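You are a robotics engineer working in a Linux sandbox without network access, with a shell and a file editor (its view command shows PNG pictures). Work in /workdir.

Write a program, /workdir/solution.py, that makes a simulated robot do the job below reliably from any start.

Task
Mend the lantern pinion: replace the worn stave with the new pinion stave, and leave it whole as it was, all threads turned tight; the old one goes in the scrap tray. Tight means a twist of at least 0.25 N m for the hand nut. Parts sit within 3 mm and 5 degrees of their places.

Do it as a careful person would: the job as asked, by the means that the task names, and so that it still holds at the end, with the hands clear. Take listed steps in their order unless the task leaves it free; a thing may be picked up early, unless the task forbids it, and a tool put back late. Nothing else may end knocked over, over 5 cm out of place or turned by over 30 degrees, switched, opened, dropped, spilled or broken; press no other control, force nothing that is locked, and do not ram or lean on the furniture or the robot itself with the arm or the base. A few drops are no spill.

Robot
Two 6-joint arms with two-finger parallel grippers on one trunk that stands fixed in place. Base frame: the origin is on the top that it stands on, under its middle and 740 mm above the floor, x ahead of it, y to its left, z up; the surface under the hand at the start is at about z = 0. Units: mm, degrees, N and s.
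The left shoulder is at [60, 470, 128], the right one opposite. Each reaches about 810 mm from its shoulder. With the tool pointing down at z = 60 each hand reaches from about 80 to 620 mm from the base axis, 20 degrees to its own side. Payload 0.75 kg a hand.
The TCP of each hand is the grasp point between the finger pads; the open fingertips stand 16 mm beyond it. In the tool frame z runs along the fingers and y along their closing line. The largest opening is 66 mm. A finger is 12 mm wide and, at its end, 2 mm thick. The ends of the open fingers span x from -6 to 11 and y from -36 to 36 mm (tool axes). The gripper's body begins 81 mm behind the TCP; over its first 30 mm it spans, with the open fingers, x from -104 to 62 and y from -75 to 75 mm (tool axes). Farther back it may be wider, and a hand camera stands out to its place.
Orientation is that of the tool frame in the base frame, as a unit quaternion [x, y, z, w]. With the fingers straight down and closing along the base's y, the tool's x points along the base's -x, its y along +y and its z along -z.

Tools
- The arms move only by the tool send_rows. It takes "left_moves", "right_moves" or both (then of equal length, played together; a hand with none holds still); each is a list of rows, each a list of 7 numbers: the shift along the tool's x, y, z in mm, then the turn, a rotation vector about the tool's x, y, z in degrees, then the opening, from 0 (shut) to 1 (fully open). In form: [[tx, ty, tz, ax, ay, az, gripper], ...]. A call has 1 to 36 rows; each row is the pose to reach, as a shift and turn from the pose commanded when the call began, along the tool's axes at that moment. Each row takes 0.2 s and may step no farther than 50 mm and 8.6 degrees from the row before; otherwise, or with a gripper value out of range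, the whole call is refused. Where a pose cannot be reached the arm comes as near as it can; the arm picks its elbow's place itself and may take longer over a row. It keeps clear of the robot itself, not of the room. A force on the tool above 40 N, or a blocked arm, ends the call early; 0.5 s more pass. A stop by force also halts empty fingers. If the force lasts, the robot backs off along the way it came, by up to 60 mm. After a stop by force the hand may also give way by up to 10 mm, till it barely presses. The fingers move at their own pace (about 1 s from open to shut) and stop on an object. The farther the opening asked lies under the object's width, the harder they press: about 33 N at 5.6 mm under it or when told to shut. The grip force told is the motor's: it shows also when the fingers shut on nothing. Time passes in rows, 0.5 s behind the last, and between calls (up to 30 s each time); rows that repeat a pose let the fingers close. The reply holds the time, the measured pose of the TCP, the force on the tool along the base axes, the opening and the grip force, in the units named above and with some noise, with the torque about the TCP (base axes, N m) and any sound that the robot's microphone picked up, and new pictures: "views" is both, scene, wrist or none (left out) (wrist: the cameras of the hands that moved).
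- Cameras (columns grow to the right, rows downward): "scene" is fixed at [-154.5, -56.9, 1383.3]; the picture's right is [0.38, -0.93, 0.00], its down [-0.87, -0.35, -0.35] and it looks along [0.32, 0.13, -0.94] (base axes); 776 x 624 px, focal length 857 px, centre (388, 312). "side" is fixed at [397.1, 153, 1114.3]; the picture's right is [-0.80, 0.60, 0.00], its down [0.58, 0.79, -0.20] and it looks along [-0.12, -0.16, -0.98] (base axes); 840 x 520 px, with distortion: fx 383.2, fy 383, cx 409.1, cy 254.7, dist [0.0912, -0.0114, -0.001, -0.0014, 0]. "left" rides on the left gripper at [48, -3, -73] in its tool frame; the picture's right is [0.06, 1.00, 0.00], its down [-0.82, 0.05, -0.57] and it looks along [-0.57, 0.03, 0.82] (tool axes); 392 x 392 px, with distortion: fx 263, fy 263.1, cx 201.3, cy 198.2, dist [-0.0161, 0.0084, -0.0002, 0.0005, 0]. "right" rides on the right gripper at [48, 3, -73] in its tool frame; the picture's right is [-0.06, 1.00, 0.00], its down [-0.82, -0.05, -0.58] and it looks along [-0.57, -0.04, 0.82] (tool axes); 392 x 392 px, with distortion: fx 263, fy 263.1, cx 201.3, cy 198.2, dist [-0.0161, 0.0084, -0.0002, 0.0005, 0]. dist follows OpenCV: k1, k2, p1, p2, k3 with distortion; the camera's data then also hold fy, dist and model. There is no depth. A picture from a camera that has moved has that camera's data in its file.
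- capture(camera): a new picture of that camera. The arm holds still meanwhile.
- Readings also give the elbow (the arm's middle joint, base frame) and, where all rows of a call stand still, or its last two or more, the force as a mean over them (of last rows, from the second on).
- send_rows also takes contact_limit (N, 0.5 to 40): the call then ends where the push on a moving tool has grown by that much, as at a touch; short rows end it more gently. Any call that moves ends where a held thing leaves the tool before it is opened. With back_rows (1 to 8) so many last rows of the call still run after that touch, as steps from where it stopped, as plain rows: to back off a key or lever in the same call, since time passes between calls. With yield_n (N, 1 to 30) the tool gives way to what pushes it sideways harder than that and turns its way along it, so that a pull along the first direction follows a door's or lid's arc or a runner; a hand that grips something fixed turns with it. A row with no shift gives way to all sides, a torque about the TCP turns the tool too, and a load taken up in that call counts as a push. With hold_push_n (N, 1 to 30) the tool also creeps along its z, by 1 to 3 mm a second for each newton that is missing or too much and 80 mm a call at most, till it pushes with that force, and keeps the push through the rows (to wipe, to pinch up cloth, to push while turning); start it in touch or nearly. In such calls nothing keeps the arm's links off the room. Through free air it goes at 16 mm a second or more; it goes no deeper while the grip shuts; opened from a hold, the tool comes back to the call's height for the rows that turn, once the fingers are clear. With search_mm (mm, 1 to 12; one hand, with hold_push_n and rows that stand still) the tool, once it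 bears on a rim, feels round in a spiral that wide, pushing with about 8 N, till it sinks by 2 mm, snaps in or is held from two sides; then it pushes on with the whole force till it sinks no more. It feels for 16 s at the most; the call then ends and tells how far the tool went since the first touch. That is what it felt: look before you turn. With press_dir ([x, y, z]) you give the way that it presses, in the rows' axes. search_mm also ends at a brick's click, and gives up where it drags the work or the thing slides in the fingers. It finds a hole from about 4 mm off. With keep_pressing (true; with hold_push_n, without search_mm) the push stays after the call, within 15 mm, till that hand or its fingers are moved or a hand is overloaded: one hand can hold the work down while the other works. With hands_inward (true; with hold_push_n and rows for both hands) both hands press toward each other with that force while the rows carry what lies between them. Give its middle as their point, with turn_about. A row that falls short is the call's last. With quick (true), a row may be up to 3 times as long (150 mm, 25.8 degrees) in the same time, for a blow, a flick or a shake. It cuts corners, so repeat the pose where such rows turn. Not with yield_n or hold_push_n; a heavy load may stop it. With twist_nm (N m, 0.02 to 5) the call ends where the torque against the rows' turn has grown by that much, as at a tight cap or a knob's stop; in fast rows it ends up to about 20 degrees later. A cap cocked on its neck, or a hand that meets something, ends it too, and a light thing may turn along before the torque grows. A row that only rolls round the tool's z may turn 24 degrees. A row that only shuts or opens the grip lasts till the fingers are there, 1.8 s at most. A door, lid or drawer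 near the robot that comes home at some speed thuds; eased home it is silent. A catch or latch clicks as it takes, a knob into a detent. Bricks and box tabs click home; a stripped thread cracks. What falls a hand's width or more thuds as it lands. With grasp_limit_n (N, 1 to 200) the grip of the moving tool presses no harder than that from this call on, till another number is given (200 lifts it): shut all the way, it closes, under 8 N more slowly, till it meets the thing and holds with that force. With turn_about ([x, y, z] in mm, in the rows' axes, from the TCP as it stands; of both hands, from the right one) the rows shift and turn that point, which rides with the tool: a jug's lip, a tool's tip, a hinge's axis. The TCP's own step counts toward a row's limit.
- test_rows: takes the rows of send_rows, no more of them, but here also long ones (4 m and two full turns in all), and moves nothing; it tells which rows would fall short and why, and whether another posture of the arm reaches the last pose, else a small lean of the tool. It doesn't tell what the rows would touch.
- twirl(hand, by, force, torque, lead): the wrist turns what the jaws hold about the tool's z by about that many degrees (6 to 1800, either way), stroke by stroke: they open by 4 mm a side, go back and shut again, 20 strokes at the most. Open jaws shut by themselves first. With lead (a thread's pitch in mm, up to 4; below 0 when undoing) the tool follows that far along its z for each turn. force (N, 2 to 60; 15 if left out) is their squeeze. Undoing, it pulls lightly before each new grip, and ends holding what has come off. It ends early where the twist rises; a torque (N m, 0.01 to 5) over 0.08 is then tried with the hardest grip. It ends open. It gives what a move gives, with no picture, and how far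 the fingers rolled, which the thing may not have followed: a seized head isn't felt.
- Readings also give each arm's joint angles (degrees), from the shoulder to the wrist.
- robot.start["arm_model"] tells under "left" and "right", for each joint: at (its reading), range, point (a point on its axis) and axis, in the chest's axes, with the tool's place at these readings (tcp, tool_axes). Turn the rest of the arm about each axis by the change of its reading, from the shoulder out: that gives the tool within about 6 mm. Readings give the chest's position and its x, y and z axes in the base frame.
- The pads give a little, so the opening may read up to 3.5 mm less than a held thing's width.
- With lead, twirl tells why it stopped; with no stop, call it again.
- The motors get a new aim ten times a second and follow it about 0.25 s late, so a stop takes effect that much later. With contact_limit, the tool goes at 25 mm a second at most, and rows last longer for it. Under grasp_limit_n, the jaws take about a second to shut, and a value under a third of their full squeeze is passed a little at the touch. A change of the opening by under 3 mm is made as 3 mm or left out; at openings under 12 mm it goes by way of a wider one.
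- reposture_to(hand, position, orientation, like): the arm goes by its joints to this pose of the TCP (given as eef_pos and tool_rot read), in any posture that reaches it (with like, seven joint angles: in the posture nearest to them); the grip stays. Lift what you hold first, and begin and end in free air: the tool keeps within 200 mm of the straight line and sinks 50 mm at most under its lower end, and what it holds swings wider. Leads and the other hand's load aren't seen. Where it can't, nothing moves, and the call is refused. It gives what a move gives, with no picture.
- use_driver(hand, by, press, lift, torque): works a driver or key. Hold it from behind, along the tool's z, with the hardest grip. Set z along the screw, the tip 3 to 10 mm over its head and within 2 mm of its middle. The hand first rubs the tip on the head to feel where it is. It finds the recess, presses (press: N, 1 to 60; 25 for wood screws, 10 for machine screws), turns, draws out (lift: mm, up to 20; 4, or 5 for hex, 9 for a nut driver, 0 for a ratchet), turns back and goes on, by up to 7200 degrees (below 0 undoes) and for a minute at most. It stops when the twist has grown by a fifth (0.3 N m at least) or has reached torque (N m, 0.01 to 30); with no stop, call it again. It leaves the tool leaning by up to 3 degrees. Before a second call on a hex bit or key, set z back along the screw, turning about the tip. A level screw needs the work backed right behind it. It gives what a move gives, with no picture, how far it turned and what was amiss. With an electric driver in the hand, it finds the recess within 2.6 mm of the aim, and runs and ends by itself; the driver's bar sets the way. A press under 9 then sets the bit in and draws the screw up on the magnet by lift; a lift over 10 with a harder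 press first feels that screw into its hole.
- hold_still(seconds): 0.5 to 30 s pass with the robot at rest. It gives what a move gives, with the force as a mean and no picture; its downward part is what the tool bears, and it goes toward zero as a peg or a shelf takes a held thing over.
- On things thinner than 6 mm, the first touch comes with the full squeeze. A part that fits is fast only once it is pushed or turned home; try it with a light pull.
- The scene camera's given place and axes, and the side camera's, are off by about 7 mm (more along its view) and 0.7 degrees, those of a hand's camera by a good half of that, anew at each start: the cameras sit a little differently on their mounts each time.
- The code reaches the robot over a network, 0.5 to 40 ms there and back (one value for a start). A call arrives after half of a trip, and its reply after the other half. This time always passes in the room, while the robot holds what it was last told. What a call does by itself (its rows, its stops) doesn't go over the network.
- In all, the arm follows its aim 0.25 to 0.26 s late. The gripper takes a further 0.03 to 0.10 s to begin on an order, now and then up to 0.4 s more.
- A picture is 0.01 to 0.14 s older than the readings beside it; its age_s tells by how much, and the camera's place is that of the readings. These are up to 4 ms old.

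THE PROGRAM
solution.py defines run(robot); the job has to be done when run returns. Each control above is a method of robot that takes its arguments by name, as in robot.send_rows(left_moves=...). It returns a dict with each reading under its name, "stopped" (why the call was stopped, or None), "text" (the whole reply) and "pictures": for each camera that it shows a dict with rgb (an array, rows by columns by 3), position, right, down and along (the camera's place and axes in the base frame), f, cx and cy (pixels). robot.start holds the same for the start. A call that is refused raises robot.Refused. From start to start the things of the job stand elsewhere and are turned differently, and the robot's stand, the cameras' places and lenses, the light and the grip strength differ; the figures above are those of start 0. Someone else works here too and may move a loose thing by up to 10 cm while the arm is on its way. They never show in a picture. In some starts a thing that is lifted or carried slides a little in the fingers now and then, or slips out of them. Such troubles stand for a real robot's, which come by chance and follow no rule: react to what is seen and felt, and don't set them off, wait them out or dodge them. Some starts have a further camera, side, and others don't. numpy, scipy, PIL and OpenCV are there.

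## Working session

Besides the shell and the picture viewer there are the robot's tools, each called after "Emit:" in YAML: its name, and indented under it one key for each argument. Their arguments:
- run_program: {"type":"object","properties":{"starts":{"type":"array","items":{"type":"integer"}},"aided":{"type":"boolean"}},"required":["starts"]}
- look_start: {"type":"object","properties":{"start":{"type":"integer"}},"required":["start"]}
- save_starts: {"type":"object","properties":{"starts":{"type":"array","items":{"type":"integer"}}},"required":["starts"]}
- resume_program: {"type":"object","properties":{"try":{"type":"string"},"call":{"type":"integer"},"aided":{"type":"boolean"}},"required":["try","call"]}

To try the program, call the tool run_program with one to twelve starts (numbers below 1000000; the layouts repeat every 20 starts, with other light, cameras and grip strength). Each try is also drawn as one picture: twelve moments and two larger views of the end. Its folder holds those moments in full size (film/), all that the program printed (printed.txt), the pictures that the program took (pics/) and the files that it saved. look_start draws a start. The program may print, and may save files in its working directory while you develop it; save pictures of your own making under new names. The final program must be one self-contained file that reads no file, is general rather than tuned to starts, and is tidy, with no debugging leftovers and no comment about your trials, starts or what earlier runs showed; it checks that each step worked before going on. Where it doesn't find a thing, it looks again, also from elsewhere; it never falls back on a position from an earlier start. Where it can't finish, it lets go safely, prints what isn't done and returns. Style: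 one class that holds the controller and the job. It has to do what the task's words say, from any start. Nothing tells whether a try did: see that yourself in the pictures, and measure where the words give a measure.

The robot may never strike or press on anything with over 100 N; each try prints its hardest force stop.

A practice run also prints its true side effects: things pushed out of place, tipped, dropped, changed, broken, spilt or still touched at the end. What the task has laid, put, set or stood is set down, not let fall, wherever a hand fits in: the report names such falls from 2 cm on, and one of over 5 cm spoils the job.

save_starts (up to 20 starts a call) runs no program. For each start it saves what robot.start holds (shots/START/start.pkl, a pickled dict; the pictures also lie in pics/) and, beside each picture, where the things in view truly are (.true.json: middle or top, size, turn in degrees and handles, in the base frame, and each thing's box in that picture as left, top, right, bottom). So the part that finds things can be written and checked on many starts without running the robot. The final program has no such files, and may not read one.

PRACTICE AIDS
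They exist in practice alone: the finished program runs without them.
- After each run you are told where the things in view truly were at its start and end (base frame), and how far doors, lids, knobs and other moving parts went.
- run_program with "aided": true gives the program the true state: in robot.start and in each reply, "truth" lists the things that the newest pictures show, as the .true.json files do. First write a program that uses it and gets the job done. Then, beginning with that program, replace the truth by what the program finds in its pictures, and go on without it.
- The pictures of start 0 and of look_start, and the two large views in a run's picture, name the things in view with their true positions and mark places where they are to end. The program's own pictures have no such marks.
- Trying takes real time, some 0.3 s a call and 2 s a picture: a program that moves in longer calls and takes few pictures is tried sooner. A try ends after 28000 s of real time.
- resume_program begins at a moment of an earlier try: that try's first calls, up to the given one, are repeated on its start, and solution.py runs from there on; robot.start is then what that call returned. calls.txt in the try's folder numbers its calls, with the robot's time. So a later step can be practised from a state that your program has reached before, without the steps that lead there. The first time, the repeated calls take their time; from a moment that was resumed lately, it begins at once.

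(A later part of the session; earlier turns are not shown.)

```bash
cd /workdir && cat src/e_robot.py src/f_see.py
```

```text
# ---------------------------------------------------------------- the robot at its job

HOVER = 45.0
TRIES = 7
# The twist that is read, friction included, when the hand nut is safely tight, in N m.
TIGHT = 0.52
# Degrees by which a hand leans to grip: those that suit the pinion, and all that it can take.
LEANS = (14, 18, 22, 26, 30, 35, 40)
SLANTS = (*LEANS, 47, 54, 7, 0, -10, -20, -28, -34, -40)
# About how far each joint stops short of its command.
FRICTION = np.radians([0.15, 0.75, 0.5, 0.3, 0.45, 0.3])
# About how far each joint sags under the arm's weight, and how far it gives for each N mm of load.
SAG = np.radians([0, 0.75, 0, 0, 0, 0])
GIVE = np.radians([0.25, 0.25, 0.25, 0.8, 0.8, 0.8]) / 1000


class PinionMender:
    def __init__(self, robot):
        self.robot = robot
        self.arms = [new_arm(robot.start, hand) for hand in ("left", "right")]
        self.take_in(robot.start)
        self.stand = self.board = self.main = self.socket = None
        self.touched = self.snapped = False
        self.parts, self.kept, self.shunned = {}, [], []

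    def note(self, *words):  # DEV
        pass  # DEV

    def keep(self, name, pic, items):  # DEV
        pass  # DEV

    def other(self, arm):
        return self.arms[arm is self.arms[0]]

    # ------------------------------------------------------------ talking to the robot

    def take_in(self, reply):
        self.reply = reply
        for arm in self.arms:
            if arm.hand + "_eef_pos" in reply:
                arm.q = read_angles(arm, reply)
                arm.width = reply[arm.hand + "_grip_width"]
                arm.force = np.array(reply[arm.hand + "_contact_force"], float)
                arm.moment = np.array(reply[arm.hand + "_moment"], float)

    def play(self, arm, rows, command, views="none", **options):
        """Plays rows that end at this command; tells why they were stopped, if they were."""
        moves = [[*map(float, row[:3]), *map(float, np.degrees(row[3:])), arm.opening / FULL_OPENING] for row in rows]
        try:
            reply = self.robot.send_rows(**{arm.hand + "_moves": moves}, views=views, **options)
        except self.robot.Refused as refusal:
            raise Trouble(f"a move was refused ({refusal})")
        self.take_in(reply)
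        stopped = reply["stopped"] or ("out of reach" if "out of reach" in reply["text"] else None)
        arm.command = chain(arm, arm.q)[0] if stopped else command
        self.snapped = "snap" in reply["text"] or self.snapped and "pop" not in reply["text"]
        if arm.held and ("left the tool" in str(stopped) or arm.width < min(arm.held.width, arm.held.height) / 3):
            part, arm.held = arm.held, None
            part.last = (self.tool(arm) @ part.in_hand)[:3, 3]
            raise Trouble(f"the {part.name} has left the fingers")
        return stopped

    def aim(self, arm):
        """The joint angles that are commanded."""
        q = angles_for(arm, arm.command, arm.q, truly=False)
        if q is None:
            q, arm.command = arm.q, chain(arm, arm.q)[0]
        return q

    def tool(self, arm):
        return true_pose(arm, arm.q)

    def send(self, arm, commands, views="none", **options):
        """Plays a list of commanded poses; tells why it was stopped, if it was."""
        for first in range(0, len(commands), 36):
            part = commands[first:first + 36]
            stopped = self.play(arm, [gap(arm.command, T) for T in part], part[-1],
                                views if first + 36 >= len(commands) else "none", **options)
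            if stopped:
                return stopped
        return None

    def grip(self, arm, opening):
        arm.opening = float(opening)
        self.send(arm, [arm.command] * 2)

    def relax(self, arm):
        """Takes the push off whatever the hand bears on."""
        self.send(arm, [arm.command @ step(gap(arm.command, chain(arm, arm.q)[0]) * k / 3) for k in (1, 2, 3)])

    def strain(self, arm, force):
        """With a hand that is held fast, pulls straight up with about this force, or pushes if it is below 0."""
        self.relax(arm)
        T, points, axes = chain(arm, arm.q)
        load = force * np.cross(axes, apply(T, PAD) - points) @ UP
        self.send(arm, [chain(arm, arm.q - SAG + GIVE * load * share)[0] for share in (0, 0.33, 0.67, 1, 1)])
        self.note("strain", force, self.tool(arm)[:3, 3].round(1), arm.force)  # DEV

    def roll(self, arm, degrees, pace=22.0, **options):
        """Turns the tool about its own axis; tells why it was stopped, if it was."""
        n = int(np.ceil(abs(degrees) / pace))
        rows = [np.r_[NONE, UP * np.radians(degrees) * min(k / n, 1)] for k in range(1, min(n + 2, 37))]
        return self.play(arm, rows, arm.command @ step(rows[-1]), **options)

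    # ------------------------------------------------------------ moving

    def move(self, arm, postures, pace):
        """Leads the joints through these postures, the tool at about pace mm for each row."""
        commands, here, last = [], self.aim(arm), arm.q
        for wanted in postures:
            lead = FRICTION * np.tanh((wanted - last) / (2 * FRICTION))
            ahead = wanted + lead
            poses = [chain(arm, here + s * (ahead - here))[0] for s in np.linspace(0, 1, 9)]
            steps = np.array([gap(A, B) for A, B in zip(poses, poses[1:])])
            longest, widest = np.linalg.norm(steps[:, :3], axis=1).max(), np.linalg.norm(steps[:, 3:], axis=1).max()
            n = int(np.ceil(8 * max(longest / pace, np.degrees(widest) / min(6.0, pace / 3.5), 0.1)))
            commands += [chain(arm, here + min(k / n, 1) * (ahead - here))[0] for k in range(1, n + 2)]
            here, last = ahead, wanted
        stopped = self.send(arm, commands + commands[-1:])
        if stopped:
            raise Trouble(f"the {arm.hand} hand was stopped on its way ({stopped})")
        self.note("  lag", (self.tool(arm) - true_pose(arm, wanted))[:3, 3].round(1), np.degrees(arm.q - wanted).round(2), np.degrees(lead).round(2))  # DEV
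        arm.command = arm.command @ step(0.7 * gap(arm.command, chain(arm, arm.q + lead)[0]))

    def travel(self, arm, goal, opening=None):
        """Takes the hand through free air to about this true pose."""
        if opening is not None:
            arm.opening = float(opening)
        self.move(arm, self.route(arm, goal), 18.0 if arm.held else 28.0)

    def tip(self, arm):
        """The point that is steered, in the tool's frame: the foot of what is held, else the pads."""
        return arm.held.in_hand[:3, 3] if arm.held else PAD

    def nudge(self, arm, shift, twist=NONE, **options):
        """Moves the command on by a shift, and a turn about the tip, that are given in true axes."""
        R, tip = self.tool(arm)[:3, :3], pose(self.tip(arm))
        return self.send(arm, [arm.command @ tip @ step(np.r_[shift @ R, twist @ R]) @ inv(tip)], **options)

    def miss(self, arm, goal):
        tool, tip = self.tool(arm), self.tip(arm)
        return apply(goal, tip) - apply(tool, tip), rotvec(goal[:3, :3] @ tool[:3, :3].T)

    def steer(self, arm, goal, within=0.8, height=2.0, stride=3.0, push=22.0, until=None, guided=False):
        """Brings the tool to a true pose in small corrected steps, going down only while it is on line,
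        unless it is guided. With until "above" or "below" it ends once it is past the goal's height that
        way. Tells whether it got there; it gives up after so many mm of push without progress."""
        idle, stuck, tries, last, rise = 0, 0, 0, np.inf, 0.0
        for _ in range(80):
            shift, twist = self.miss(arm, goal)
            aside, askew = np.hypot(*shift[:2]), np.degrees(np.linalg.norm(twist))
            self.note("  steer", shift.round(1), np.degrees(twist).round(1), arm.force, np.degrees(arm.q - self.aim(arm)).round(2))  # DEV
            level = {None: abs(shift[2]) < height * (1 + 0.03 * tries), "below": shift[2] > 0, "above": shift[2] < 0}[until]
            tries += abs(shift[2]) < 2 * height
            slack = 1 + 0.04 * tries
            if level and (until or aside < within * slack and askew < 1.2 * slack):
                return True
            if rise:
                still, resisted = abs(last - shift[2]) < 0.25, rise * arm.force[2] < 0
                idle, stuck = still * (idle + abs(rise)), still * (stuck + abs(rise) * resisted)
            if stuck > push or stuck and abs(arm.force[2]) > 25:
                return False
            least = stride if idle > 2 else {None: 1.0, "below": 1.5, "above": stride}[until]
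            rise = 0.0 if level else np.sign(shift[2]) * np.clip(0.45 * abs(shift[2]), least, stride)
            if aside > 2.5 * within and rise < 0 and not guided:
                rise = 0.0
            if guided:
                side = 0.7 * shift[:2] * max(0, 1 - 0.8 / (aside + 1e-6))
            else:
                side = np.where(np.abs(shift[:2]) > 0.4 * within, 0.7 * shift[:2], 0)
            twist = np.where(np.abs(twist) > np.radians(0.7), 0.5 * twist, 0)
            last = shift[2]
            if self.nudge(arm, np.r_[np.clip(side, -8, 8), rise], np.clip(twist, -0.06, 0.06)):
                return False
        return False

    def lift(self, arm, by, **options):
        """Goes straight up by at least so much; tells whether it got there."""
        return self.steer(arm, raised(self.tool(arm), by), until="above", guided=True, **options)
    # ------------------------------------------------------------ seeing

    def resting(self, without=None):
        return [part for part in self.parts.values() if part.T is not None and part is not without]

    def scenery(self, board=True):
        """What stands where it was built, in the stand's frame; other things only hide it."""
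        back = inv(self.stand)
        held = [placed(arm.held.shape, back @ self.tool(arm) @ arm.held.in_hand, False) for arm in self.arms if arm.held]
        return joined([STAND, placed(BOARD, back @ self.board, board), *held,
                       *[placed(part.shape, back @ part.T, part.mounted and part.landmark) for part in self.resting()]])

    def obstacles(self, without=None):
        """The solids of all things at rest."""
        return joined([placed(STAND, self.stand, False), placed(BOARD, self.board, False),
                       *[placed(part.shape, part.T, False) for part in self.resting(without)]]).solids

    def hand_solids(self, arm):
        return placed(hand_shape(arm.width), self.tool(arm), False).solids

    def seat(self, arm, pic):
        """Gives a hand's picture its true place."""
        tool = self.tool(arm)
        pic.eye, pic.arm, pic.solids = tool @ camera_seat(arm), arm, self.hand_solids(self.other(arm))
        pic.blind[:] = 0
        blind_fingers(pic, tool, arm.width)

    def see_fingers(self, arm, data):
        """Learns from the fingers in a hand's picture how its camera is seated."""
        pic = picture(data)
        pic.eye = camera_seat(arm)
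        doubt = adjoint(pic.eye) @ np.linalg.cholesky(arm.errors_cov[15:, 15:] + spread(0.3, 0.05) ** 2)
        found = search(pic, fingers(arm.width), np.eye(4), doubt, 36, scales=(0.88, 0.94, 1, 1.06, 1.12))
        self.note("fingers", arm.hand, found.good, found.seen)  # DEV
        if found.share > 0.7:
            arm.finger_sights.append(sight_of(found, np.eye(4), np.eye(4), pic.eye, None))
            calibrate(arm)

    def shift_stand(self, T):
        self.note("stand moved", gap(self.stand, T)[[0, 1, 5]] * [1, 1, 57.3])  # DEV
        for part in self.resting():
            if part.mounted:
                part.T = T @ inv(self.stand) @ part.T
        self.stand = T

    def pose_doubt(self, pic, T):
        """What the doubt of a hand's camera does to the pose T of a thing that it sees."""
        return adjoint(inv(T) @ self.tool(pic.arm)) @ camera_doubt(pic.arm, pic.arm.q)

    def follow_stand(self, pic):
        """Finds where the stand has got to, if a hand's picture shows enough of it."""
        stand, doubt = self.scenery(board=False), self.pose_doubt(pic, self.stand)
        slide = spread(3, 1.5)[:, [0, 1, 5]]
        found = search(pic, stand, self.stand, np.c_[slide, doubt], 12)
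        astray = found.seen >= 100 and found.share < 0.45
        if astray:
            poses = self.stand @ poses_of(around(115, 4), around(115, 4), 0, 0, 0, around(30, 5))
            found = hunt([pic], stand, poses, np.c_[slide, doubt], apart=6.0, blur=2.5)
            self.note("stand astray", found.good, found.seen)  # DEV
        if found.good >= 60 and found.share > 0.6:
            self.touched = astray
            if astray or np.linalg.norm(found.moved[:3]) > 0.35:
                self.shift_stand(found.start @ step(slide @ found.moved[:3]))
            if astray:
                raise Trouble("the stand has been moved")

    def look(self, arm):
        """Takes a hand's picture and learns from the stand and the board in it where the hand truly is."""
        self.send(arm, [arm.command], views="wrist")
        pic, tool = picture(self.reply["pictures"][arm.hand]), self.tool(arm)
        self.seat(arm, pic)
        if len(arm.sights) >= 4:
            found = fit([pic], self.scenery(board=False), self.stand, self.pose_doubt(pic, self.stand))
            if self.touched or found.seen >= 100 and found.share < 0.45:
                self.follow_stand(pic)
        doubt = self.pose_doubt(pic, self.stand)
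        if arm.sights:
            found = search(pic, self.scenery(), self.stand, doubt, 15 if len(arm.sights) < 4 else 6)
        else:
            found = search(pic, self.scenery(), self.stand, doubt, 54, rolls=(-5, 0, 5), scales=(0.92, 1, 1.08))
        pic.sure = found.good >= 40 and found.share > 0.6 and not self.touched
        if pic.sure:
            arm.sights.append(sight_of(found, self.stand, tool, pic.eye, arm.q))
            calibrate(arm)
            self.seat(arm, pic)
        self.note("look", arm.hand, found.good, found.seen, "moved", gap(tool, self.tool(arm))[:3].round(2), "strain", round(np.linalg.norm(found.moved), 1))  # DEV
        self.keep("look", pic, [(self.scenery(), self.stand)])  # DEV
        return pic

    def see_part(self, pics, part, rises=0):
        """Sharpens the pose of a part that should rest about where it is thought to, or higher by one of the
        rises; tells whether it does. A loose part may also lean on something or be the other way up, and
        is taken on trust while it is hidden."""
        lying, solids = tilt_of(part.T) > 20, self.obstacles(part)
        spins = around(30, 6) if part.period == 60 else around(12, 4) if lying else 0
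        if part.mounted:
            guesses = [(0, part.T, 0, spins, spread([0.4, 0.4, 1.5], [0.3, 0.3, 4]))]
        else:
            level, leaning, shifts = spread([2, 2, 0.2], [0.3, 0.3, 4]), spread([2, 2, 1.5], [8, 8, 4]), around(8, 2)
            guesses = [(0, part.T, 0, 0, level), (5, part.T, shifts, spins, level), (17, part.T, shifts, spins, leaning)]
            guesses += [(17, part.T @ overturned(part), shifts, spins, level)] * (part.kind in ("cap", "nut"))
        fits = []
        for handicap, T, shifts, turns, doubt in guesses:
            rest = pose(NONE, T[:3, :3])
            doubt = adjoint(inv(rest)) @ doubt
            if not pics[-1].sure or not part.mounted:
                doubt = np.c_[doubt, self.pose_doubt(pics[-1], T)]
            found = hunt(pics, part.shape, pose(T[:3, 3]) @ poses_of(shifts, shifts, rises, 0, 0, turns) @ rest, doubt, solids)
            fits.append((found.good >= 12 and found.share > 0.48, merit(found) - handicap, found, rest))
        if not part.mounted and fits[0][2].seen < 22:
            return True
        sound, _, found, rest = max(fits, key=lambda each: each[:2])
        self.note("part", part.name, found.good, found.seen, [each[1] for each in fits], gap(part.T, found.T)[:3].round(1), np.degrees(gap(part.T, found.T)[3:]).round(1), found.T[:3, 3].round(1))  # DEV
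        for pic in pics:  # DEV
            self.keep("part", pic, [(part.shape, found.T, solids)])  # DEV
        if sound:
            T = upright(0, 0, 0, yaw_of(found.T @ inv(rest)) if part.period or lying else 0) @ rest
            place = np.r_[part.T[:2, 3], found.T[2, 3]] if part.mounted else middle_of(part, found.T) - middle_of(part, T)
            part.T = pose(place) @ T
        return sound

    def lose(self, part, why):
        """Gives up a part's place, so that it is looked for anew."""
        part.last, part.T = middle_of(part, part.T), None
        raise Trouble(why)

    def confirm(self, pics, part, rises=0):
        """Like see_part, but a part that isn't there counts as lost."""
        axis = part.T[:3, 2]
        if not self.see_part(pics, part, rises):
            self.lose(part, f"the {part.name} isn't where it was")
        if part.T[:3, 2] @ axis < 0:
            raise Trouble(f"the {part.name} lies the other way round")

    def ground(self, places, without=None):
        """The points of the highest surface over these level places."""
        on_board = (np.abs(apply(inv(self.board), np.c_[places, np.zeros(len(places))])[:, :2] - [54.3, 0]) < [174, 468]).all(1)
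        points = np.c_[places, BOARD_TOP * on_board]
        for solid in self.obstacles(without):
            top = apply(solid[0], UP * solid[2])[2]
            over = distances(solid, np.c_[places, np.full(len(places), top - 1)]) < 0
            points[over, 2] = np.maximum(points[over, 2], top)
        return points

    def seats(self, part):
        """The poses that a part can have in the pinion and in the holders, and whether it is then mounted."""
        if part.kind in STACK:
            heights = np.arange(part.seat, SHAFT_TOP + 1, 1.5)
            return [(self.stand @ poses_of(0, 0, heights, 0, 0, np.arange(0, part.period or 1, 6)), True)]
        if part.kind != "stave":
            return []
        holes = [pose(hole) for hole in apply(self.board, HOLDER_HOLES) if clearance(self.obstacles(part), hole[None] + UP * 60) > 0]
        sockets = [] if self.socket is None else [(self.stand @ poses_of(*self.socket, 0, 0, 0), True)]
        return sockets + [(np.array(holes), False)]

    def spy(self, pics, part, point, reach):
        """The likely poses of a part up to reach from a point, the likeliest first, each with its credit and
        whether it is mounted. They are sought in the first picture and checked in the others."""
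        pic, solids, eye = pics[0], self.obstacles(part), pics[0].eye[:3, 3]
        pitch = np.linalg.norm(point - eye) / (60 if girth(part.shape) > 40 else 85)
        places = self.ground(point[:2] + lattice(around(reach, pitch), around(reach, pitch)), part)
        places = places[shows(pic, project(pic, apply(inv(pic.eye), places + UP * 8)), 8)
                        & ~hidden(solids, eye, places + UP * 20, -1.0) & (np.linalg.norm(places - eye, axis=1) < 480)]
        places = np.array([pose(place) for place in places]).reshape(-1, 4, 4)
        seats, finds = self.seats(part), []
        for k, (poses, mounted) in enumerate(seats + [(products(places, rest), False) for rest in rests(part)]):
            poses = poses[np.abs(poses[:, :2, 3] - point[:2]).max(1) < reach + part.height]
            poses = tinted(pic, part.shape, poses, *part.tint)
            if not len(poses):
                continue
            level = adjoint(inv(pose(NONE, poses[0, :3, :3])))
            doubt = spread(1.0, 1.0) if mounted else level @ spread([2.5, 2.5, 0.8], [3, 3, 4])
            found = hunt([pic], part.shape, poses, doubt, solids, keep=14, apart=9.0, blur=2.2, rank=credit)
            T = found.start
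            if not mounted:
                T = upright(0, 0, 0, rotvec(found.T[:3, :3] @ T[:3, :3].T)[2]) @ T
                T[:3, 3] += middle_of(part, found.T) - middle_of(part, T)
            credits = [credit(found)] + [credit(search(other, part.shape, found.T, doubt, 6, solids)) for other in pics[1:]]
            finds.append(Record(T=T, mounted=mounted, credit=(np.mean(credits) + min(credits)) / 2 + 0.08 * (k < len(seats))))
            self.note("spy", part.name, mounted, found.good, found.seen, "credit", np.round(credits, 2), found.T[:3, 2:].T.round(1).ravel())  # DEV
            self.keep("spy", pic, [(part.shape, found.T, solids)])  # DEV
        return sorted((find for find in finds if find.credit > 0.42), key=lambda find: -find.credit)

    def look_both(self, arm):
        return [self.look(self.other(arm)), self.look(arm)]

    def see_held(self, arm, both=False):
        """Measures how a part lies in the fingers, with the hand's own camera and perhaps the other's."""
        part = arm.held
        pics = self.look_both(arm) if both else [self.look(arm)]
        pads = self.tool(arm) @ pose(PAD)
        grasp = pose(-PAD) @ part.in_hand
        doubt = np.c_[adjoint(inv(grasp)) @ spread([1.2, 0.5, 1.2], [1, 2, 1]), spread(0, 3)[:, 5]]
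        slips = poses_of(around(8, 2), 0, around(8, 2), 0, around(15, 3), 0)
        spins = poses_of(0, 0, 0, 0, 0, around(part.period / 2.5, 4))
        stayed = fit(pics, part.shape, pads @ grasp, doubt, self.obstacles())
        slid = hunt(pics, part.shape, products(pads @ slips @ grasp, spins), doubt, self.obstacles())
        found = slid if merit(slid) > merit(stayed) + 4 + 0.08 * stayed.seen else stayed
        self.note("held", part.name, (stayed.good, stayed.seen), (slid.good, slid.seen), found is slid, gap(pads @ grasp, found.T)[:3].round(1), np.degrees(gap(pads @ grasp, found.T)[3:]).round(1), "at", found.T[:3, 3].round(1), round(tilt_of(found.T), 1), round(np.degrees(yaw_of(found.T)), 1))  # DEV
        for pic in pics:  # DEV
            self.keep("held", pic, [(part.shape, found.T, self.obstacles())])  # DEV
        if found.good >= 12 and found.share > 0.5:
            part.in_hand = inv(self.tool(arm)) @ found.T
```

```bash
cd /workdir && cat src/g_plan.py src/h_handle.py
```

```text
    # ------------------------------------------------------------ planning

    def surroundings(self, arm, without=None):
        """All that a hand must keep clear of."""
        other = self.other(arm)
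        held = placed(other.held.shape, self.tool(other) @ other.held.in_hand, False).solids if other.held else []
        fixed = joined([placed(BENCH, self.board), *[placed(FOOT, pose(each.points[0] * [1, 1, 0])) for each in self.arms]])
        return TABLE + fixed.solids + self.obstacles(without) + self.hand_solids(other) + held

    def body(self, arm, width):
        """Points all over a hand and what it holds."""
        if arm.held:
            return np.vstack([hand_points(arm.width), apply(arm.held.in_hand, skin(arm.held.shape))])
        return hand_points(width)

    def route(self, arm, goal):
        """Postures that lead to a true pose of the tool: the shortest way that has room enough."""
        solids, body = self.surroundings(arm), self.body(arm, max(arm.width, arm.opening))
        ends = self.tool(arm), goal
        nodes = [arm.q, posture(arm, goal)]
        if nodes[1] is None:
            raise Trouble(f"the {arm.hand} hand can't reach {np.round(goal[:3, 3])}")
        for T in ends:
            shifts = [UP * 50, UP * 110, *(60 * spokes(8) + UP * 25), *(120 * spokes(6) + UP * 60), -70 * T[:3, 2]]
            stops = [*[pose(shift) @ T for shift in shifts], perch(arm, heading(arm, T[:3, 3]))]
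            nodes += [posture(arm, stop) for stop in stops if ease(arm, stop) > 3]
        nodes, rooms = np.array(nodes), [clearance(solids, apply(T, body)) for T in ends]
        places = np.array([model(arm, q)[0][:3, 3] for q in nodes])
        lengths = np.linalg.norm(places - places[:, None], axis=2) + 60 * np.abs(nodes - nodes[:, None]).max(2) + 25

        def lack(q):
            T = model(arm, q)[0]
            wanted = min(22, *(room - 2 + 0.3 * np.linalg.norm(T[:3, 3] - end[:3, 3]) for room, end in zip(rooms, ends)))
            return max(0.0, wanted - min(clearance(solids, apply(T, body), 25.0), forearm_room(arm, q, solids)))

        lacks = np.array([0, 0] + [lack(q) for q in nodes[2:]])
        lacks, tried = np.maximum(lacks, lacks[:, None]), set()
        while True:
            toward, way = dijkstra(lengths + 40 * lacks, indices=1, return_predecessors=True)[1], [0]
            while way[-1] != 1:
                way.append(toward[way[-1]])
            legs = set(zip(way, way[1:]))
            if legs <= tried:
                break
            for a, b in legs - tried:
                lacks[a, b] = lacks[b, a] = max(lack(q) for q in np.linspace(nodes[a], nodes[b], int(lengths[a, b] / 18) + 2)[1:])
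                tried |= {(a, b), (b, a)}
        self.note("route", arm.hand, goal[:3, 3].round(), np.array(way), np.round([lacks[leg] for leg in legs], 1), np.round(rooms), len(tried) // 2)  # DEV
        if max(lacks[leg] for leg in legs) > 14:
            raise Trouble(f"the {arm.hand} hand finds no free way")
        return nodes[way[1:]]

    def choose(self, arm, options, body, lifts, without=None, enough=8.0):
        """Of the options, each a cost and a true pose of the tool, the one that best joins low cost with
        room for the body and ease for the joints, also when it is lifted by each of the lifts."""
        solids, best, least = self.surroundings(arm, without), None, np.inf
        for cost, goal in sorted(options, key=lambda option: option[0]):
            if cost >= least:
                break
            room = min(clearance(solids, apply(goal, body) + UP * lift, enough) for lift in lifts)
            if room > 1.5 and cost + enough - room < least:
                margin = min(ease(arm, raised(goal, lift)) for lift in (lifts[0], lifts[-1]))
                total = cost + enough - room + max(0, 28 - margin) / 4
                if margin > 4 and total < least and forearm_room(arm, posture(arm, goal), solids) > 20:
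                    best, least = goal, total
                    about = cost, room, margin  # DEV
        if best is None:
            raise Trouble(f"the {arm.hand} hand finds no room")
        self.note("chosen", arm.hand, best[:3, 3].round(), "yaw", round(np.degrees(facing(best))), "lean", round(lean_of(best)), "cost room ease", np.round(about, 1))  # DEV
        return best

    def make_way(self, arm, point):
        """Parks the other hand if it is near a point at which this one has to work."""
        if clearance(self.hand_solids(self.other(arm)), point[None], 130.0) < 130:
            self.park(self.other(arm))

    def plan_grip(self, arm, part, T, leans, rise, askew=0):
        """The best grip on a part at T that lets it be lifted by rise, as the tool's pose in the part's frame.
        It is liked best if it is square and if the hand, with the part upright in it, has the first of the
        leans; it may be askew by so many degrees."""
        self.make_way(arm, middle_of(part, T))
        yaws, backs, lowest = yaw_of(T) + np.radians(part.squares), [0], -np.inf
        if T[2, 2] < 0.9:
            leans, lowest = (leans[0], *SLANTS), extent(part, T)[0] + 10
        if tilt_of(T) > 20:
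            yaws, backs = axis_yaw(T) + np.array([0, np.pi]), np.arange(0, max(1, part.grip - 15), 12)
        options = []
        for yaw, lean, back, off in lattice(yaws, leans, backs, around(min(askew, 180 / len(yaws)), 15)):
            point = np.maximum(apply(T, UP * (part.grip - back)), [-np.inf, -np.inf, lowest])
            cost = abs(lean_of(inv(T) @ tool_at(point, yaw, np.radians(lean))) - leans[0]) / 8 + back / 3 + abs(off) / 3
            yaw += np.radians(off)
            aside = abs(np.degrees(wrap(yaw - heading(arm, point))))
            options += [(cost + aside / 20, tool_at(point, yaw, np.radians(lean)))] * int(aside < 170)
        return inv(T) @ self.choose(arm, options, hand_points(part.opening), (0, 15, rise), part)

    def plan_seat(self, arm, part, in_hand, place, rise):
        """The best turn about the vertical, in the stand's frame, with which a part that is held like this
        comes down by rise to a place."""
        options = []
        for yaw in np.radians(np.arange(0, 360, 60 if part.kind == "disc" else 10)):
            tool = self.stand @ upright(*place, yaw) @ inv(in_hand)
            aside = abs(np.degrees(wrap(facing(tool) - heading(arm, self.stand[:3, 3]))))
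            options += [(aside / 20, tool)] * int(aside < 110)
        return yaw_of(inv(self.stand) @ self.choose(arm, options, hand_points(part.opening), (0, 15, rise), part) @ in_hand)

    def free_spot(self, arm, part, in_hand, kept=()):
        """A free place on the board, in the main arm's reach, for a part that the hand holds like this: the
        pose in which it is let go there. If the hand can't lean far enough to stand it up, it is laid on its
        side, with room for the grip that can. A stave is rather laid than stood."""
        leans = np.arange(min(SLANTS), max(SLANTS) + 1)
        turns = [tool_at(NONE, 0, lean) @ in_hand for lean in np.radians(leans)]
        tilts = np.degrees(np.arccos(np.clip([T[2, 2] for T in turns], -1, 1)))
        aim = min((90, 0) if part.kind == "stave" else (0, 90, 180), key=lambda aim: max(np.abs(tilts - aim).min(), 22))
        best = (np.abs(tilts - aim) + np.abs(leans) / 20).argmin()
        rest = grounded(part, turns[best][:3, :3] if tilts[best] > 6 else turn(UP * yaw_of(turns[best])))
        body, asides = hand_points(part.opening), (0, -45, 45, -90, 90)
        if aim:
            after = tool_at(apply(rest, UP * part.grip), axis_yaw(rest), np.radians(min(SLANTS)))
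            body, asides = np.vstack([body, apply(in_hand @ inv(rest) @ after, body)]), (-60, 60, -90, 90, -120, 120)
        solids, wide = self.obstacles() + list(kept), np.hypot(*apply(rest, skin(part.shape))[:, :2].T).max()
        options = []
        for place in lattice(54.3 + around(166 - 0.6 * wide, 10), around(460 - wide, 10), BOARD_TOP):
            spot, overhang = apply(self.board, place), max(0, abs(place[0] - 54.3) + wide - 160)
            near, far = np.sort([np.hypot(*(spot - each.points[0])[:2]) for each in (arm, self.main)])
            room = clearance(solids, spot[None] + UP * 10, wide + 35) - wide if 220 < near and far < 580 else 0
            if room > 12:
                cost = (np.linalg.norm(spot - self.stand[:3, 3]) / 60 + max(0, far - 440, 300 - near) / 30 + (overhang - room) / 5
                        + 8 * sum(np.linalg.norm(spot - other) < wide for other in self.shunned))
                options += [(cost + abs(aside) / 15, upright(*spot, heading(arm, spot) + np.radians(aside)) @ rest @ inv(in_hand))
                            for aside in asides]
        return self.choose(arm, options, body, (9, 25, HOVER + 10), enough=12.0) @ in_hand

    def inspect(self, arm, point, distance, before=None):
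        """Looks down at a point from so far away or a little farther, from where the least is in the way,
        and from another side than an eye that looked before."""
        self.make_way(arm, point)
        solids, seat = self.obstacles(), camera_seat(arm)
        options = []
        for aside, lean, more in lattice(around(80, 20), [-15, 0, 15, 30], [0, 50, 100]):
            goal = tool_at(NONE, heading(arm, point) + np.radians(aside), np.radians(lean))
            goal[:3, 3] += point - apply(goal @ seat, (distance + more) * unit([0, -0.2, 1]))
            eye = apply(goal, seat[:3, 3])
            blocked = hidden(solids, eye, point + 15 * spokes(6) + UP * 3, -1.0).mean()
            alike = 0 if before is None else max(0, 0.45 - np.linalg.norm(unit(eye - point) - unit(before - point)))
            options.append((abs(aside) / 20 + abs(lean) / 15 + more / 25 + 8 * blocked + 15 * alike, goal))
        goal = self.choose(arm, options, self.body(arm, FULL_OPENING), (0,), enough=25.0)
        self.travel(arm, goal, None if arm.held else FULL_OPENING)
        return self.look(arm)

    def watch(self, arm, point):
        """Posts a hand where its camera sees the point from the side."""
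        solids = self.obstacles()
        ring = point + 7 * spokes(6)
        options = []
        for aside in (0, -15, 15, -30, 30, -45, 45):
            yaw = heading(arm, point) + np.radians(aside)
            for distance in (185, 210):
                goal = tool_at([*(point[:2] - distance * np.array([np.cos(yaw), np.sin(yaw)])), 150], yaw, np.radians(40))
                blocked = hidden(solids, (goal @ camera_seat(arm))[:3, 3], ring, -1.0).mean()
                options.append((abs(aside) / 20 + distance / 25 + 6 * blocked, goal))
        self.travel(arm, self.choose(arm, options, hand_points(FULL_OPENING), (0,), enough=25.0), FULL_OPENING)
        return self.look(arm)
    # ------------------------------------------------------------ handling

    def reach_for(self, arm, part, grip, hover=HOVER):
        """Brings the open fingers round a part; grip is the tool's pose in the part's frame."""
        self.travel(arm, raised(part.T @ grip, hover), part.opening)
        over = extent(part, part.T)[1] - apply(part.T @ grip, PAD)[2] + 13
        for rise, within, height in ((min(over, hover), 1.5, 3.5), (0, 0.8, 1.5)):
            self.confirm([self.look(arm)], part)
            there = self.steer(arm, raised(part.T @ grip, rise), within, height, stride=4.0)
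            if not there and np.linalg.norm(self.miss(arm, raised(part.T @ grip, rise))[0]) > 3:
                self.lose(part, f"the fingers don't get round the {part.name}")

    def shut_on(self, arm, part):
        self.grip(arm, 0)
        self.touched |= part.mounted
        least = 0.7 * part.width if tilt_of(part.T) < 20 else 0.5 * min(part.width, part.height)
        if not least < arm.width < part.width + 8:
            self.grip(arm, part.opening)
            self.lose(part, f"the fingers missed the {part.name}")
        part.in_hand = inv(self.tool(arm)) @ part.T
        part.in_hand[1, 3] -= apply(part.in_hand, UP * apply(inv(part.in_hand), PAD)[2])[1]
        part.T, part.mounted, arm.held = None, False, part

    def let_go(self, arm, T):
        """Opens the fingers on a part that then rests at T (None if that isn't known), and lifts them clear."""
        self.relax(arm)
        part, arm.held = arm.held, None
        part.T, part.last = T, middle_of(part, self.tool(arm) @ part.in_hand)
        self.grip(arm, part.opening)
        self.lift(arm, HOVER if T is None else extent(part, T)[1] - apply(self.tool(arm), PAD)[2] + 20, stride=5.0)

    def take(self, arm, part, grip, rise):
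        """Grips a part and draws it straight up by rise."""
        self.reach_for(arm, part, grip)
        T, mounted = part.T, part.mounted
        goal = raised(self.tool(arm), rise)
        self.shut_on(arm, part)
        if mounted and part.kind == "cap":
            self.pull_off(arm)
        if not self.steer(arm, goal, until="above", guided=True, push=36.0):
            part.mounted = mounted
            self.let_go(arm, T)
            raise Trouble(f"the {part.name} doesn't come up")
        self.touched |= mounted

    def lay_down(self, arm):
        """Sets what the hand holds down on the board; if it can't be held upright there, it tips into place."""
        part = arm.held
        self.see_held(arm)
        spot = self.free_spot(arm, part, part.in_hand, self.kept if part.kind != "disc" else ())
        goal = spot @ inv(part.in_hand)
        self.travel(arm, raised(goal, 32))
        self.see_held(arm)
        if spot[2, 2] > 0.999:
            goal = upright(*spot[:3, 3], facing(goal) - facing(inv(part.in_hand))) @ inv(part.in_hand)
        self.steer(arm, goal, within=3.0, until="below", push=8.0, stride=4.0)
        T = self.tool(arm) @ part.in_hand
        if extent(part, T)[0] > BOARD_TOP + 6:
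            self.relax(arm)
            self.lift(arm, HOVER, stride=5.0)
            self.shunned.append(spot[:3, 3])
            self.survey(spot[:3, 3], 160)
            raise Trouble(f"something is in the way of the {part.name}")
        if spot[2, 2] > 0.999 and part.kind != "stave":
            self.let_go(arm, upright(*T[:2, 3], BOARD_TOP, yaw_of(T)))
            self.confirm([self.look(arm)], part)
        else:
            self.let_go(arm, None)

    def insert(self, arm, place, mouths, push=12.0):
        """Puts what the hand holds down on its place in the stand's frame. It has to find its way in at each
        of the heights in mouths."""
        part, depth = arm.held, place[2]

        def seated(z):
            return self.stand @ upright(*place[:2], z, yaw)

        def goal(z):
            return seated(z) @ inv(part.in_hand)

        self.see_held(arm)
        yaw = self.plan_seat(arm, part, part.in_hand, place, mouths[0] + 18 - depth)
        self.watch(self.other(arm), seated(mouths[0] + 10)[:3, 3])
        self.travel(arm, goal(mouths[0] + 22))
        self.see_held(arm, both=True)
        for mouth in mouths:
            guided = mouth != mouths[0]
            for _ in range(5):
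                self.steer(arm, goal(mouth + 7), 1.0, 2.5, guided=guided)
                self.see_held(arm, both=True)
                self.steer(arm, goal(mouth + 3), 0.5, 1.8, guided=guided)
                self.touched = True
                if self.steer(arm, goal(mouth - 6), stride=2.0, until="below", push=push, guided=guided):
                    break
                self.note("blocked", self.miss(arm, goal(mouth))[0].round(1))  # DEV
                self.see_held(arm, both=True)
            else:
                self.lift(arm, mouths[0] - mouth + 15)
                raise Trouble(f"the {part.name} doesn't go in")
        self.steer(arm, goal(depth - 0.5), until="below", push=push, guided=True)
        if part.kind == "cap":
            self.press_home(arm)
        self.note("inserted", self.miss(arm, goal(depth))[0].round(1), arm.force)  # DEV
        part.mounted = True
        self.let_go(arm, seated(depth))
        self.touched = True
        self.check_seat(arm, part, depth)

    def pull_off(self, arm):
        """Pulls at a push fit, harder and harder, till it comes."""
        height = self.tool(arm)[2, 3]
        for force in (11, 16, 21, 25, 29, 33):
            self.strain(arm, force)
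            if "pop" in self.reply["text"] or self.tool(arm)[2, 3] > height + 5:
                return

    def press_home(self, arm):
        """Pushes on a push fit, harder and harder, till it snaps home."""
        for force in (12, 17, 22, 27, 32, 37, 42):
            if not self.snapped:
                self.strain(arm, -force)

    def check_seat(self, arm, part, depth):
        """Measures how high a part sits in the pinion; it has to be down at the depth."""
        part.T[2, 3], landmark, part.landmark = depth, part.landmark, False
        seen = self.see_part(self.look_both(arm), part, np.arange(-1.5, part.mouth - depth + 3, 1.5))
        part.landmark = landmark
        if not seen or part.T[2, 3] > depth + 1.6:
            raise Trouble(f"the {part.name} doesn't sit in its place")
        part.T[2, 3] = depth

    # ------------------------------------------------------------ the hand nut

    def over_nut(self, arm, nut, yaw, rise=0.0):
        """The tool upright round the nut, with the nut's axis as its own."""
        return tool_at(nut.T[:3, 3] + UP * (nut.grip + rise), yaw) @ pose(PAD * [1, 0, 0])

    def come_to_nut(self, arm, nut):
        yaw = heading(arm, nut.T[:3, 3])
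        self.reach_for(arm, nut, inv(nut.T) @ self.over_nut(arm, nut, yaw), hover=26.0)

    def wind_back(self, arm, nut, sense):
        """Rolls the open hand back for a stroke (sense 1 tightens), looks at the nut and shuts on its flats."""
        self.grip(arm, nut.opening)
        middle = heading(arm, nut.T[:3, 3])
        yaw = middle + sense * np.radians(132)
        yaw += wrap(yaw_of(nut.T) - yaw, np.radians(60))
        self.roll(arm, np.degrees(wrap(facing(self.tool(arm)) - middle) - (yaw - middle)))
        self.confirm(self.look_both(arm), nut, around(3, 1))
        yaw += wrap(yaw_of(nut.T) - yaw, np.radians(60))
        self.steer(arm, self.over_nut(arm, nut, yaw), height=2.0)
        self.grip(arm, 0)
        self.touched = True
        if not nut.width - 3 < arm.width < nut.width + 7:
            raise Trouble("the fingers missed the hand nut")
        return np.degrees(sense * wrap(facing(self.tool(arm)) - middle)) + 160

    def stroke(self, arm, nut, degrees, pace, **options):
        """Turns the gripped nut; tells why it was stopped, if it was."""
        before = arm.q[5]
        stopped = self.roll(arm, degrees, pace, **options)
        turned = np.sign(degrees) * abs(arm.q[5] - before)
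        height = np.clip(nut.T[2, 3] - PITCH * turned / (2 * np.pi), nut.seat, THREAD_TOP)
        nut.T = upright(*nut.T[:2, 3], height, yaw_of(nut.T) - turned)
        self.note("stroke", round(np.degrees(turned), 1), "z", round(height, 2), "w", arm.width, "M", arm.moment, arm.force)  # DEV
        return stopped

    def twist(self, arm):
        """The torque with which the hand turns about its own axis, in N m."""
        return -arm.moment @ chain(arm, arm.q)[0][:3, 2]

    def screw_down(self, arm, nut):
        self.come_to_nut(arm, nut)
        for _ in range(16):
            room = self.wind_back(arm, nut, 1)
            if nut.T[2, 3] > THREAD_TOP - 1.5:
                self.nudge(arm, -4 * UP)
            free = np.clip((nut.T[2, 3] - nut.seat - 1.5) / PITCH * 360, 0, room)
            if free > 20:
                self.stroke(arm, nut, free, 22.0)
                room -= free
            while room > 55:
                turn = min(room - 40, 100)
                room -= turn
                if self.stroke(arm, nut, turn, 3.0, twist_nm=0.12) or self.twist(arm) > 0.3:
                    for _ in range(20):
                        self.stroke(arm, nut, 1.5, 1.5)
                        room -= 1.5
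                        if self.twist(arm) > TIGHT:
                            self.relax(arm)
                            self.grip(arm, nut.opening)
                            self.lift(arm, 18, stride=4.0)
                            self.check_seat(arm, nut, nut.seat)
                            return
        self.grip(arm, nut.opening)
        self.lift(arm, 18, stride=4.0)
        raise Trouble("the hand nut doesn't come tight")

    def unscrew(self, arm, nut):
        self.come_to_nut(arm, nut)
        for _ in range(14):
            room = self.wind_back(arm, nut, -1)
            last = nut.T[2, 3] > THREAD_TOP - 0.6
            self.stroke(arm, nut, -12, 2.0)
            self.stroke(arm, nut, 12 - room, 22.0)
            if last:
                break
        self.grip(arm, nut.opening)
        self.lift(arm, 18, stride=4.0)
        if not last:
            raise Trouble("the hand nut doesn't come up its thread")
```

```bash
cd /workdir && cat src/i_job.py; cat build.py; cat dev_solution.py
```

```text
    # ------------------------------------------------------------ finding

    def locate(self):
        """Finds the pinion with the fixed cameras, else with those of the hands."""
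        pictures = self.robot.start["pictures"]
        fixed = [name for name in pictures if name not in ("left", "right")]
        for yaw in (None, 0, 35, 70):
            if yaw is not None:
                for arm in self.arms:
                    inward = -np.sign(arm.points[0, 1]) * np.radians(yaw)
                    self.move(arm, [posture(arm, perch(arm, inward))], 28.0)
                    if yaw == 70:
                        break
                pictures = {name: self.robot.capture(camera=name)["pictures"][name] for name in pictures}
            found = [find_pinion(picture(pictures[name]), spread([6, 6, 12], 0.6)) for name in fixed]
            if yaw is not None and not any(found):
                found = [find_pinion(picture(pictures[arm.hand]), spread(6, 4)) for arm in self.arms]
            if any(found):
                places, variances = zip(*filter(None, found))
                moves = [gap(places[0], T) for T in places]
                return places[0] @ step(np.average(moves, 0, 1 / np.array(variances)))
        raise Trouble("the pinion is nowhere to be seen")

    def begin(self):
        """Finds the pinion, and learns from it where the hands truly are. The rest is still to be looked for."""
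        self.stand = self.board = self.locate()
        self.main = self.nearest(self.stand[:3, 3])
        for name, kind in zip(("thread cap", "hand nut", "washer", "top disc"), STACK):
            self.parts[name] = new_part(name, kind, self.stand @ pose(UP * KINDS[kind].seat), True, kind == "disc")
        for k, socket in enumerate(SOCKETS):
            self.parts[f"stave {k + 1}"] = new_part(f"stave {k + 1}", "stave", self.stand @ pose(socket), True, True)
        self.learn_arms()
        for name, kind, end in (("new stave", "stave", -1), ("scrap tray", "tray", 1)):
            self.parts[name] = new_part(name, kind, None)
            self.parts[name].last = apply(self.stand, [0, 250 * end, 0])

    def nearest(self, point):
        return min(self.arms, key=lambda arm: np.linalg.norm(arm.points[0, :2] - point[:2]))

    def park(self, arm):
        self.travel(arm, perch(arm, 0.0))

    def view(self, arm, point, back, z, lean):
        """Looks toward a point from so far back, at the height z."""
        yaw = heading(arm, point)
        goal = tool_at([*(point[:2] - back * np.array([np.cos(yaw), np.sin(yaw)])), z], yaw, np.radians(lean))
        if clearance(self.hand_solids(self.other(arm)), apply(goal, hand_points(FULL_OPENING))) < 25:
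            self.park(self.other(arm))
        self.travel(arm, goal, None if arm.held else FULL_OPENING)
        return self.look(arm)

    def learn_arms(self):
        for arm in (self.other(self.main), self.main):
            if not arm.finger_sights:
                self.see_fingers(arm, self.robot.start["pictures"][arm.hand])
            for back, z, lean in ((170, 260, 12), (110, 270, 22), (200, 220, 22), (185, 150, 40)):
                self.view(arm, self.stand[:3, 3], back, z, lean)
            if len(arm.sights) < 3:
                raise Trouble(f"the {arm.hand} hand's camera doesn't find the pinion")

    def find(self, part):
        """Looks for a part all over the table, beginning where it was last, and then at what it may have hit."""
        points = self.ground(apply(self.board, lattice([-130, 0, 130], [-330, -110, 110, 330], 0))[:, :2])
        points = [*self.ground(part.last[None, :2]), *sorted(points, key=lambda point: np.linalg.norm(point - part.last))]
        if not any(self.seek(part, point, rank) for rank in (0, 1) for point in points):
            raise Trouble(f"the {part.name} is nowhere to be seen")
        if not part.mounted:
            self.survey(middle_of(part, part.T), girth(part.shape) + 20, part)

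    def survey(self, point, reach, without=None):
        """Looks again at the loose parts within reach of a point."""
        for part in self.resting(without):
            if not part.mounted and clearance(placed(part.shape, part.T).solids, point[None], reach) < reach:
                self.seek(part, middle_of(part, part.T), 0)

    def seek(self, part, point, rank):
        """Looks for a part round a point with the hand that is best placed for that (rank 0) or with the
        other; tells whether it is found."""
        arm = sorted(self.arms, key=lambda arm: (arm.held is not None, arm is not self.nearest(point)))[rank]
        try:
            if arm.held is self.parts["top disc"] or not self.find_near(arm, part, point):
                return False
            if arm is not self.nearest(part.T[:3, 3]):
                self.park(arm)
        except Trouble as trouble:
            print(f"No view from there, as {trouble}.")
        return part.T is not None

    def find_near(self, arm, part, point):
        """Looks for a part round a point, then closely and from another side; tells whether it is found."""
        far, checked = self.inspect(arm, point, 330), []
        for guess in self.spy([far], part, point, 250):
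            middle = middle_of(part, guess.T)
            if all(np.linalg.norm(middle - other) > 20 for other in checked):
                checked.append(middle)
                near = self.inspect(arm, middle, 170 + 2 * girth(part.shape), far.eye[:3, 3])
                finds = self.spy([near, far], part, middle, 25)
                if finds and finds[0].credit > 0.58:
                    part.T, part.mounted = finds[0].T, finds[0].mounted
                    self.note("found", part.name, part.mounted, part.T[:3, 2:].T.round(1).ravel())  # DEV
                    return True
        return False

    def holder(self, part):
        return next((arm for arm in self.arms if arm.held is part), None)

    def lost(self):
        return [part for part in self.parts.values() if part.T is None and not self.holder(part)]

    # ------------------------------------------------------------ the job

    def keep_room(self):
        """Few places on the board are wide enough for the top disc, so one is kept free for it."""
        disc = self.parts["top disc"]
        spot = self.free_spot(self.main, disc, inv(tool_at(UP * disc.grip, 0, np.radians(LEANS[0]))))
        self.kept = placed(disc.shape, spot).solids

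    def fetch(self, part, arms, plan):
        """Picks a part up with the first of the arms for which plan(arm) finds a grip; tells whether one does."""
        poses = [part.T] + [part.T @ overturned(part)] * int(part.kind in ("stave", "washer") and tilt_of(part.T) > 45)
        for arm in arms:
            for part.T in sorted(poses, key=lambda T: -T[:2, 2] @ (T[:2, 3] - arm.points[0, :2])):
                try:
                    grip = plan(arm)
                except Trouble:
                    continue
                self.take(arm, part, grip, self.rise(part))
                return True
        return False

    def fetch_anyhow(self, part):
        """Picks a part up with whatever grip and hand get at it."""
        askew = 0 if part.mounted else 15 if part.kind == "stave" else 90
        if not self.fetch(part, (self.main, self.other(self.main)),
                          lambda arm: self.plan_grip(arm, part, part.T, SLANTS, max(self.rise(part), HOVER), askew)):
            raise Trouble(f"no hand gets at the {part.name}")

    def rise(self, part):
        """How far a part has to be lifted to come free."""
        return part.mouth + 12 - part.T[2, 3] if part.mounted else 22

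    def set_out(self, part):
        """Sees to it that a part rests on the board, out of the way and in the main arm's reach, and that it
        stands upright unless it is a stave."""
        for _ in range(6):
            if self.holder(part):
                self.lay_down(self.holder(part))
            if part.T is None:
                self.find(part)
            if ((part.T[2, 2] > 0.9 or part.kind == "stave") and abs(extent(part, part.T)[0] - BOARD_TOP) < 6
                    and 200 < np.hypot(*(part.T[:3, 3] - self.main.points[0])[:2]) < 590
                    and (part.kind == "disc" or clearance(self.kept, apply(part.T, skin(part.shape))) > 5)):
                return
            self.fetch_anyhow(part)
        raise Trouble(f"the {part.name} can't be set upright")

    def pick(self, part, arms, plan):
        """Picks a part up with a grip that plan(arm) finds; if there is none, first moves it to a free place."""
        for _ in range(3):
            if self.fetch(part, arms, plan):
                return self.holder(part)
            self.fetch_anyhow(part)
            self.set_out(part)
        raise Trouble(f"the {part.name} can't be gripped as it has to be")

    def remove(self, name):
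        """Takes a part off the shaft and sets it down on the board."""
        part = self.parts[name]
        if part.kind == "nut" and part.mounted:
            self.unscrew(self.main, part)
        self.set_out(part)

    def find_worn(self):
        """The worn stave is much darker than the others."""
        staves = [part for part in self.resting() if part.kind == "stave" and part.mounted]
        shades = []
        for arm in self.arms:
            pic = self.view(arm, self.stand[:3, 3], 130, 240, 20)
            row = []
            for stave in staves:
                front = unit((pic.eye[:3, 3] - stave.T[:3, 3]) * [1, 1, 0])
                points = stave.T[:3, 3] + np.vstack([8.5 * front + np.outer([58, 62, 66, 70], UP), 6 * front + np.outer([77, 80, 83], UP)])
                pixels = project(pic, apply(inv(pic.eye), points))
                seen = shows(pic, pixels) & ~hidden(self.obstacles(stave), pic.eye[:3, 3], points, 1.0)
                row.append(np.median(sample(pic, pixels[seen])[:, 0]) if seen.sum() > 1 else np.nan)
            shades.append(np.array(row) / np.nanmedian(row))
        shades = np.ma.masked_invalid(shades).mean(0).filled(1.0)
        self.note("shades", shades)  # DEV
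        if shades.min() > 0.7 * np.sort(shades)[1]:
            raise Trouble("the worn stave can't be told from the others")
        worn = staves[shades.argmin()]
        self.socket = (inv(self.stand) @ worn.T)[:3, 3]
        self.parts["worn stave"] = self.parts.pop(worn.name)
        worn.name, worn.shape, worn.tint, worn.landmark = "worn stave", WORN_STAVE, (ANY, -1), False

    def in_tray(self, part):
        at = apply(inv(self.parts["scrap tray"].T), middle_of(part, part.T))
        return bool((np.abs(at) < [52, 72, 30]).all())

    def scrap(self):
        """Draws the worn stave and lays it in the tray."""
        worn, tray = self.parts["worn stave"], self.parts["scrap tray"]
        arm = self.nearest(tray.T[:3, 3])
        if not arm.held:
            if self.in_tray(worn):
                return
            self.view(self.other(arm), self.stand[:3, 3], 230, 220, 25)
            self.pick(worn, [arm], lambda arm: self.plan_grip(arm, worn, worn.T, (45, 50, 40, 55, 35, 30), HOVER))
        self.see_held(arm)
        self.confirm([self.view(arm, tray.T[:3, 3], 20, 230, 0)], tray)
        options = []
        for yaw in yaw_of(tray.T) + np.radians(np.arange(0, 360, 15)):
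            for lean in range(-50, 1, 5):
                tool = tool_at(NONE, yaw, np.radians(lean))
                points = apply(tool @ worn.in_hand, skin(worn.shape))
                middle = middle_of(worn, tool @ worn.in_hand)
                tool = pose([*tray.T[:2, 3], BOARD_TOP] - np.r_[middle[:2], points[:, 2].min() - TRAY_FLOOR]) @ tool
                options.append(((middle[2] - points[:, 2].min()) / 3 + 3 * abs(np.cos(yaw - yaw_of(tray.T))), tool))
        goal = self.choose(arm, options, hand_points(worn.opening), (0, 25, 60))
        self.travel(arm, raised(goal, 55))
        self.look(arm)
        self.steer(arm, goal, within=3.0, until="below", push=8.0, stride=5.0)
        self.note("scrap", (self.tool(arm) @ worn.in_hand)[:3, 3].round(1), tilt_of(self.tool(arm) @ worn.in_hand))  # DEV
        self.let_go(arm, None)
        self.find(worn)
        if not self.in_tray(worn):
            raise Trouble("the worn stave isn't in the tray")

    def mount(self, name):
        """Picks a part up and puts it in the pinion."""
        part = self.parts[name]
        place = self.socket if part.kind == "stave" else UP * (THREAD_TOP if part.kind == "nut" else part.seat)
        mouths = [part.mouth] + [TENON_TOP] * (part.kind == "disc")

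        def plan(arm):
            leans, rise = LEANS, mouths[0] + 18 - place[2]
            if part.T[2, 2] > 0.9:
                lean = lean_of(self.plan_grip(arm, part, self.stand @ pose(place), LEANS, rise))
                leans = sorted(LEANS, key=lambda other: abs(other - lean))[:3]
            grip = self.plan_grip(arm, part, part.T, leans, HOVER)
            self.plan_seat(arm, part, inv(grip), place, rise)
            return grip

        if not (part.mounted and part.T[2, 3] < place[2] + 1.6 and (part.kind != "cap" or self.snapped)):
            if part.kind == "stave":
                arm = self.holder(part) or self.pick(part, sorted(self.arms, key=lambda arm: arm is not self.nearest(part.T[:3, 3])), plan)
            else:
                if not part.mounted:
                    self.set_out(part)
                arm = self.pick(part, [self.main], plan)
            self.snapped = False
            self.insert(arm, place, mouths)
        if part.kind == "cap" and not self.snapped:
            raise Trouble("the thread cap hasn't snapped on")

    def attempt(self, action, *arguments):
        """Does a step; where that goes wrong, frees the hands, looks for what is lost and tries again."""
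        for count in range(1, TRIES + 1):
            try:
                if count > 1 and self.parts:
                    self.free_hands(park=count > 2)
                while self.lost():
                    self.find(self.lost()[0])
                return action(*arguments)
            except Trouble as trouble:
                print(f"Trouble: {trouble}.")
                self.trouble(trouble)  # DEV
                if count == TRIES:
                    raise

    def free_hands(self, park):
        """Opens the empty hands, lifts them off whatever they are near, and perhaps parks them."""
        for arm in self.arms:
            if not arm.held:
                if arm.opening == 0:
                    self.relax(arm)
                    self.grip(arm, min(FULL_OPENING, arm.width + 20))
                pads = apply(self.tool(arm), PAD)
                if any(np.linalg.norm(part.last - pads) < 80 for part in self.lost()) or clearance(self.obstacles(), pads[None]) < 15:
                    self.lift(arm, 35, stride=5.0)
                if park:
                    self.park(arm)

    def steps(self):
        return [("finding the pinion", self.begin), ("making room", self.keep_room),
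                *[(f"taking off the {name}", self.remove, name) for name in ("thread cap", "hand nut", "washer", "top disc")],
                ("finding the worn stave", self.find_worn), ("scrapping the worn stave", self.scrap),
                *[(f"putting in the {name}", self.mount, name) for name in ("new stave", "top disc", "washer", "hand nut")],
                ("tightening the hand nut", lambda: self.screw_down(self.main, self.parts["hand nut"])),
                ("putting on the thread cap", self.mount, "thread cap")]

    def mend(self):
        steps = self.steps()
        try:
            while steps:
                self.attempt(*steps[0][1:])
                steps.pop(0)
                self.mark(len(steps))  # DEV
            print("The pinion is mended.")
        except Exception as trouble:
            self.failed()  # DEV
            print(f"Stopped, as {trouble}. Not done: {'; '.join(step[0] for step in steps)}.")
        for arm in self.arms * bool(self.parts):
            self.retire(arm)

    def retire(self, arm):
        """Sets down whatever a hand still holds and takes the hand clear of the work."""
        for _ in range(3):
            try:
                self.free_hands(park=False)
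                if arm.held:
                    self.lay_down(arm)
                return self.park(arm)
            except Exception as trouble:
                self.failed()  # DEV
                print(f"The {arm.hand} hand isn't clear yet, as {trouble}.")


def run(robot):
    PinionMender(robot).mend()
"""builds the self-contained file"""
import glob,sys
s='\n\n'.join(open(f).read().strip('\n')+'\n' for f in sorted(glob.glob('/workdir/src/[a-z]_*.py')))
lines=[l for l in s.split('\n') if '# DEV' not in l]
s='\n'.join(lines)
import re
s=re.sub(r'\n{3,}(    \S)',r'\n\n\1',s)      # one blank line inside the class
s=re.sub(r'\n{4,}','\n\n\n',s)
open(sys.argv[1] if len(sys.argv)>1 else '/workdir/solution.py','w').write(s)
compile(s,'x','exec'); print(len(s.split('\n')),'lines; longest',max(map(len,s.split('\n'))))
import sys; sys.path.insert(0,'/workdir')
from harness import *
def run(robot):
    Dev(robot).go()
```

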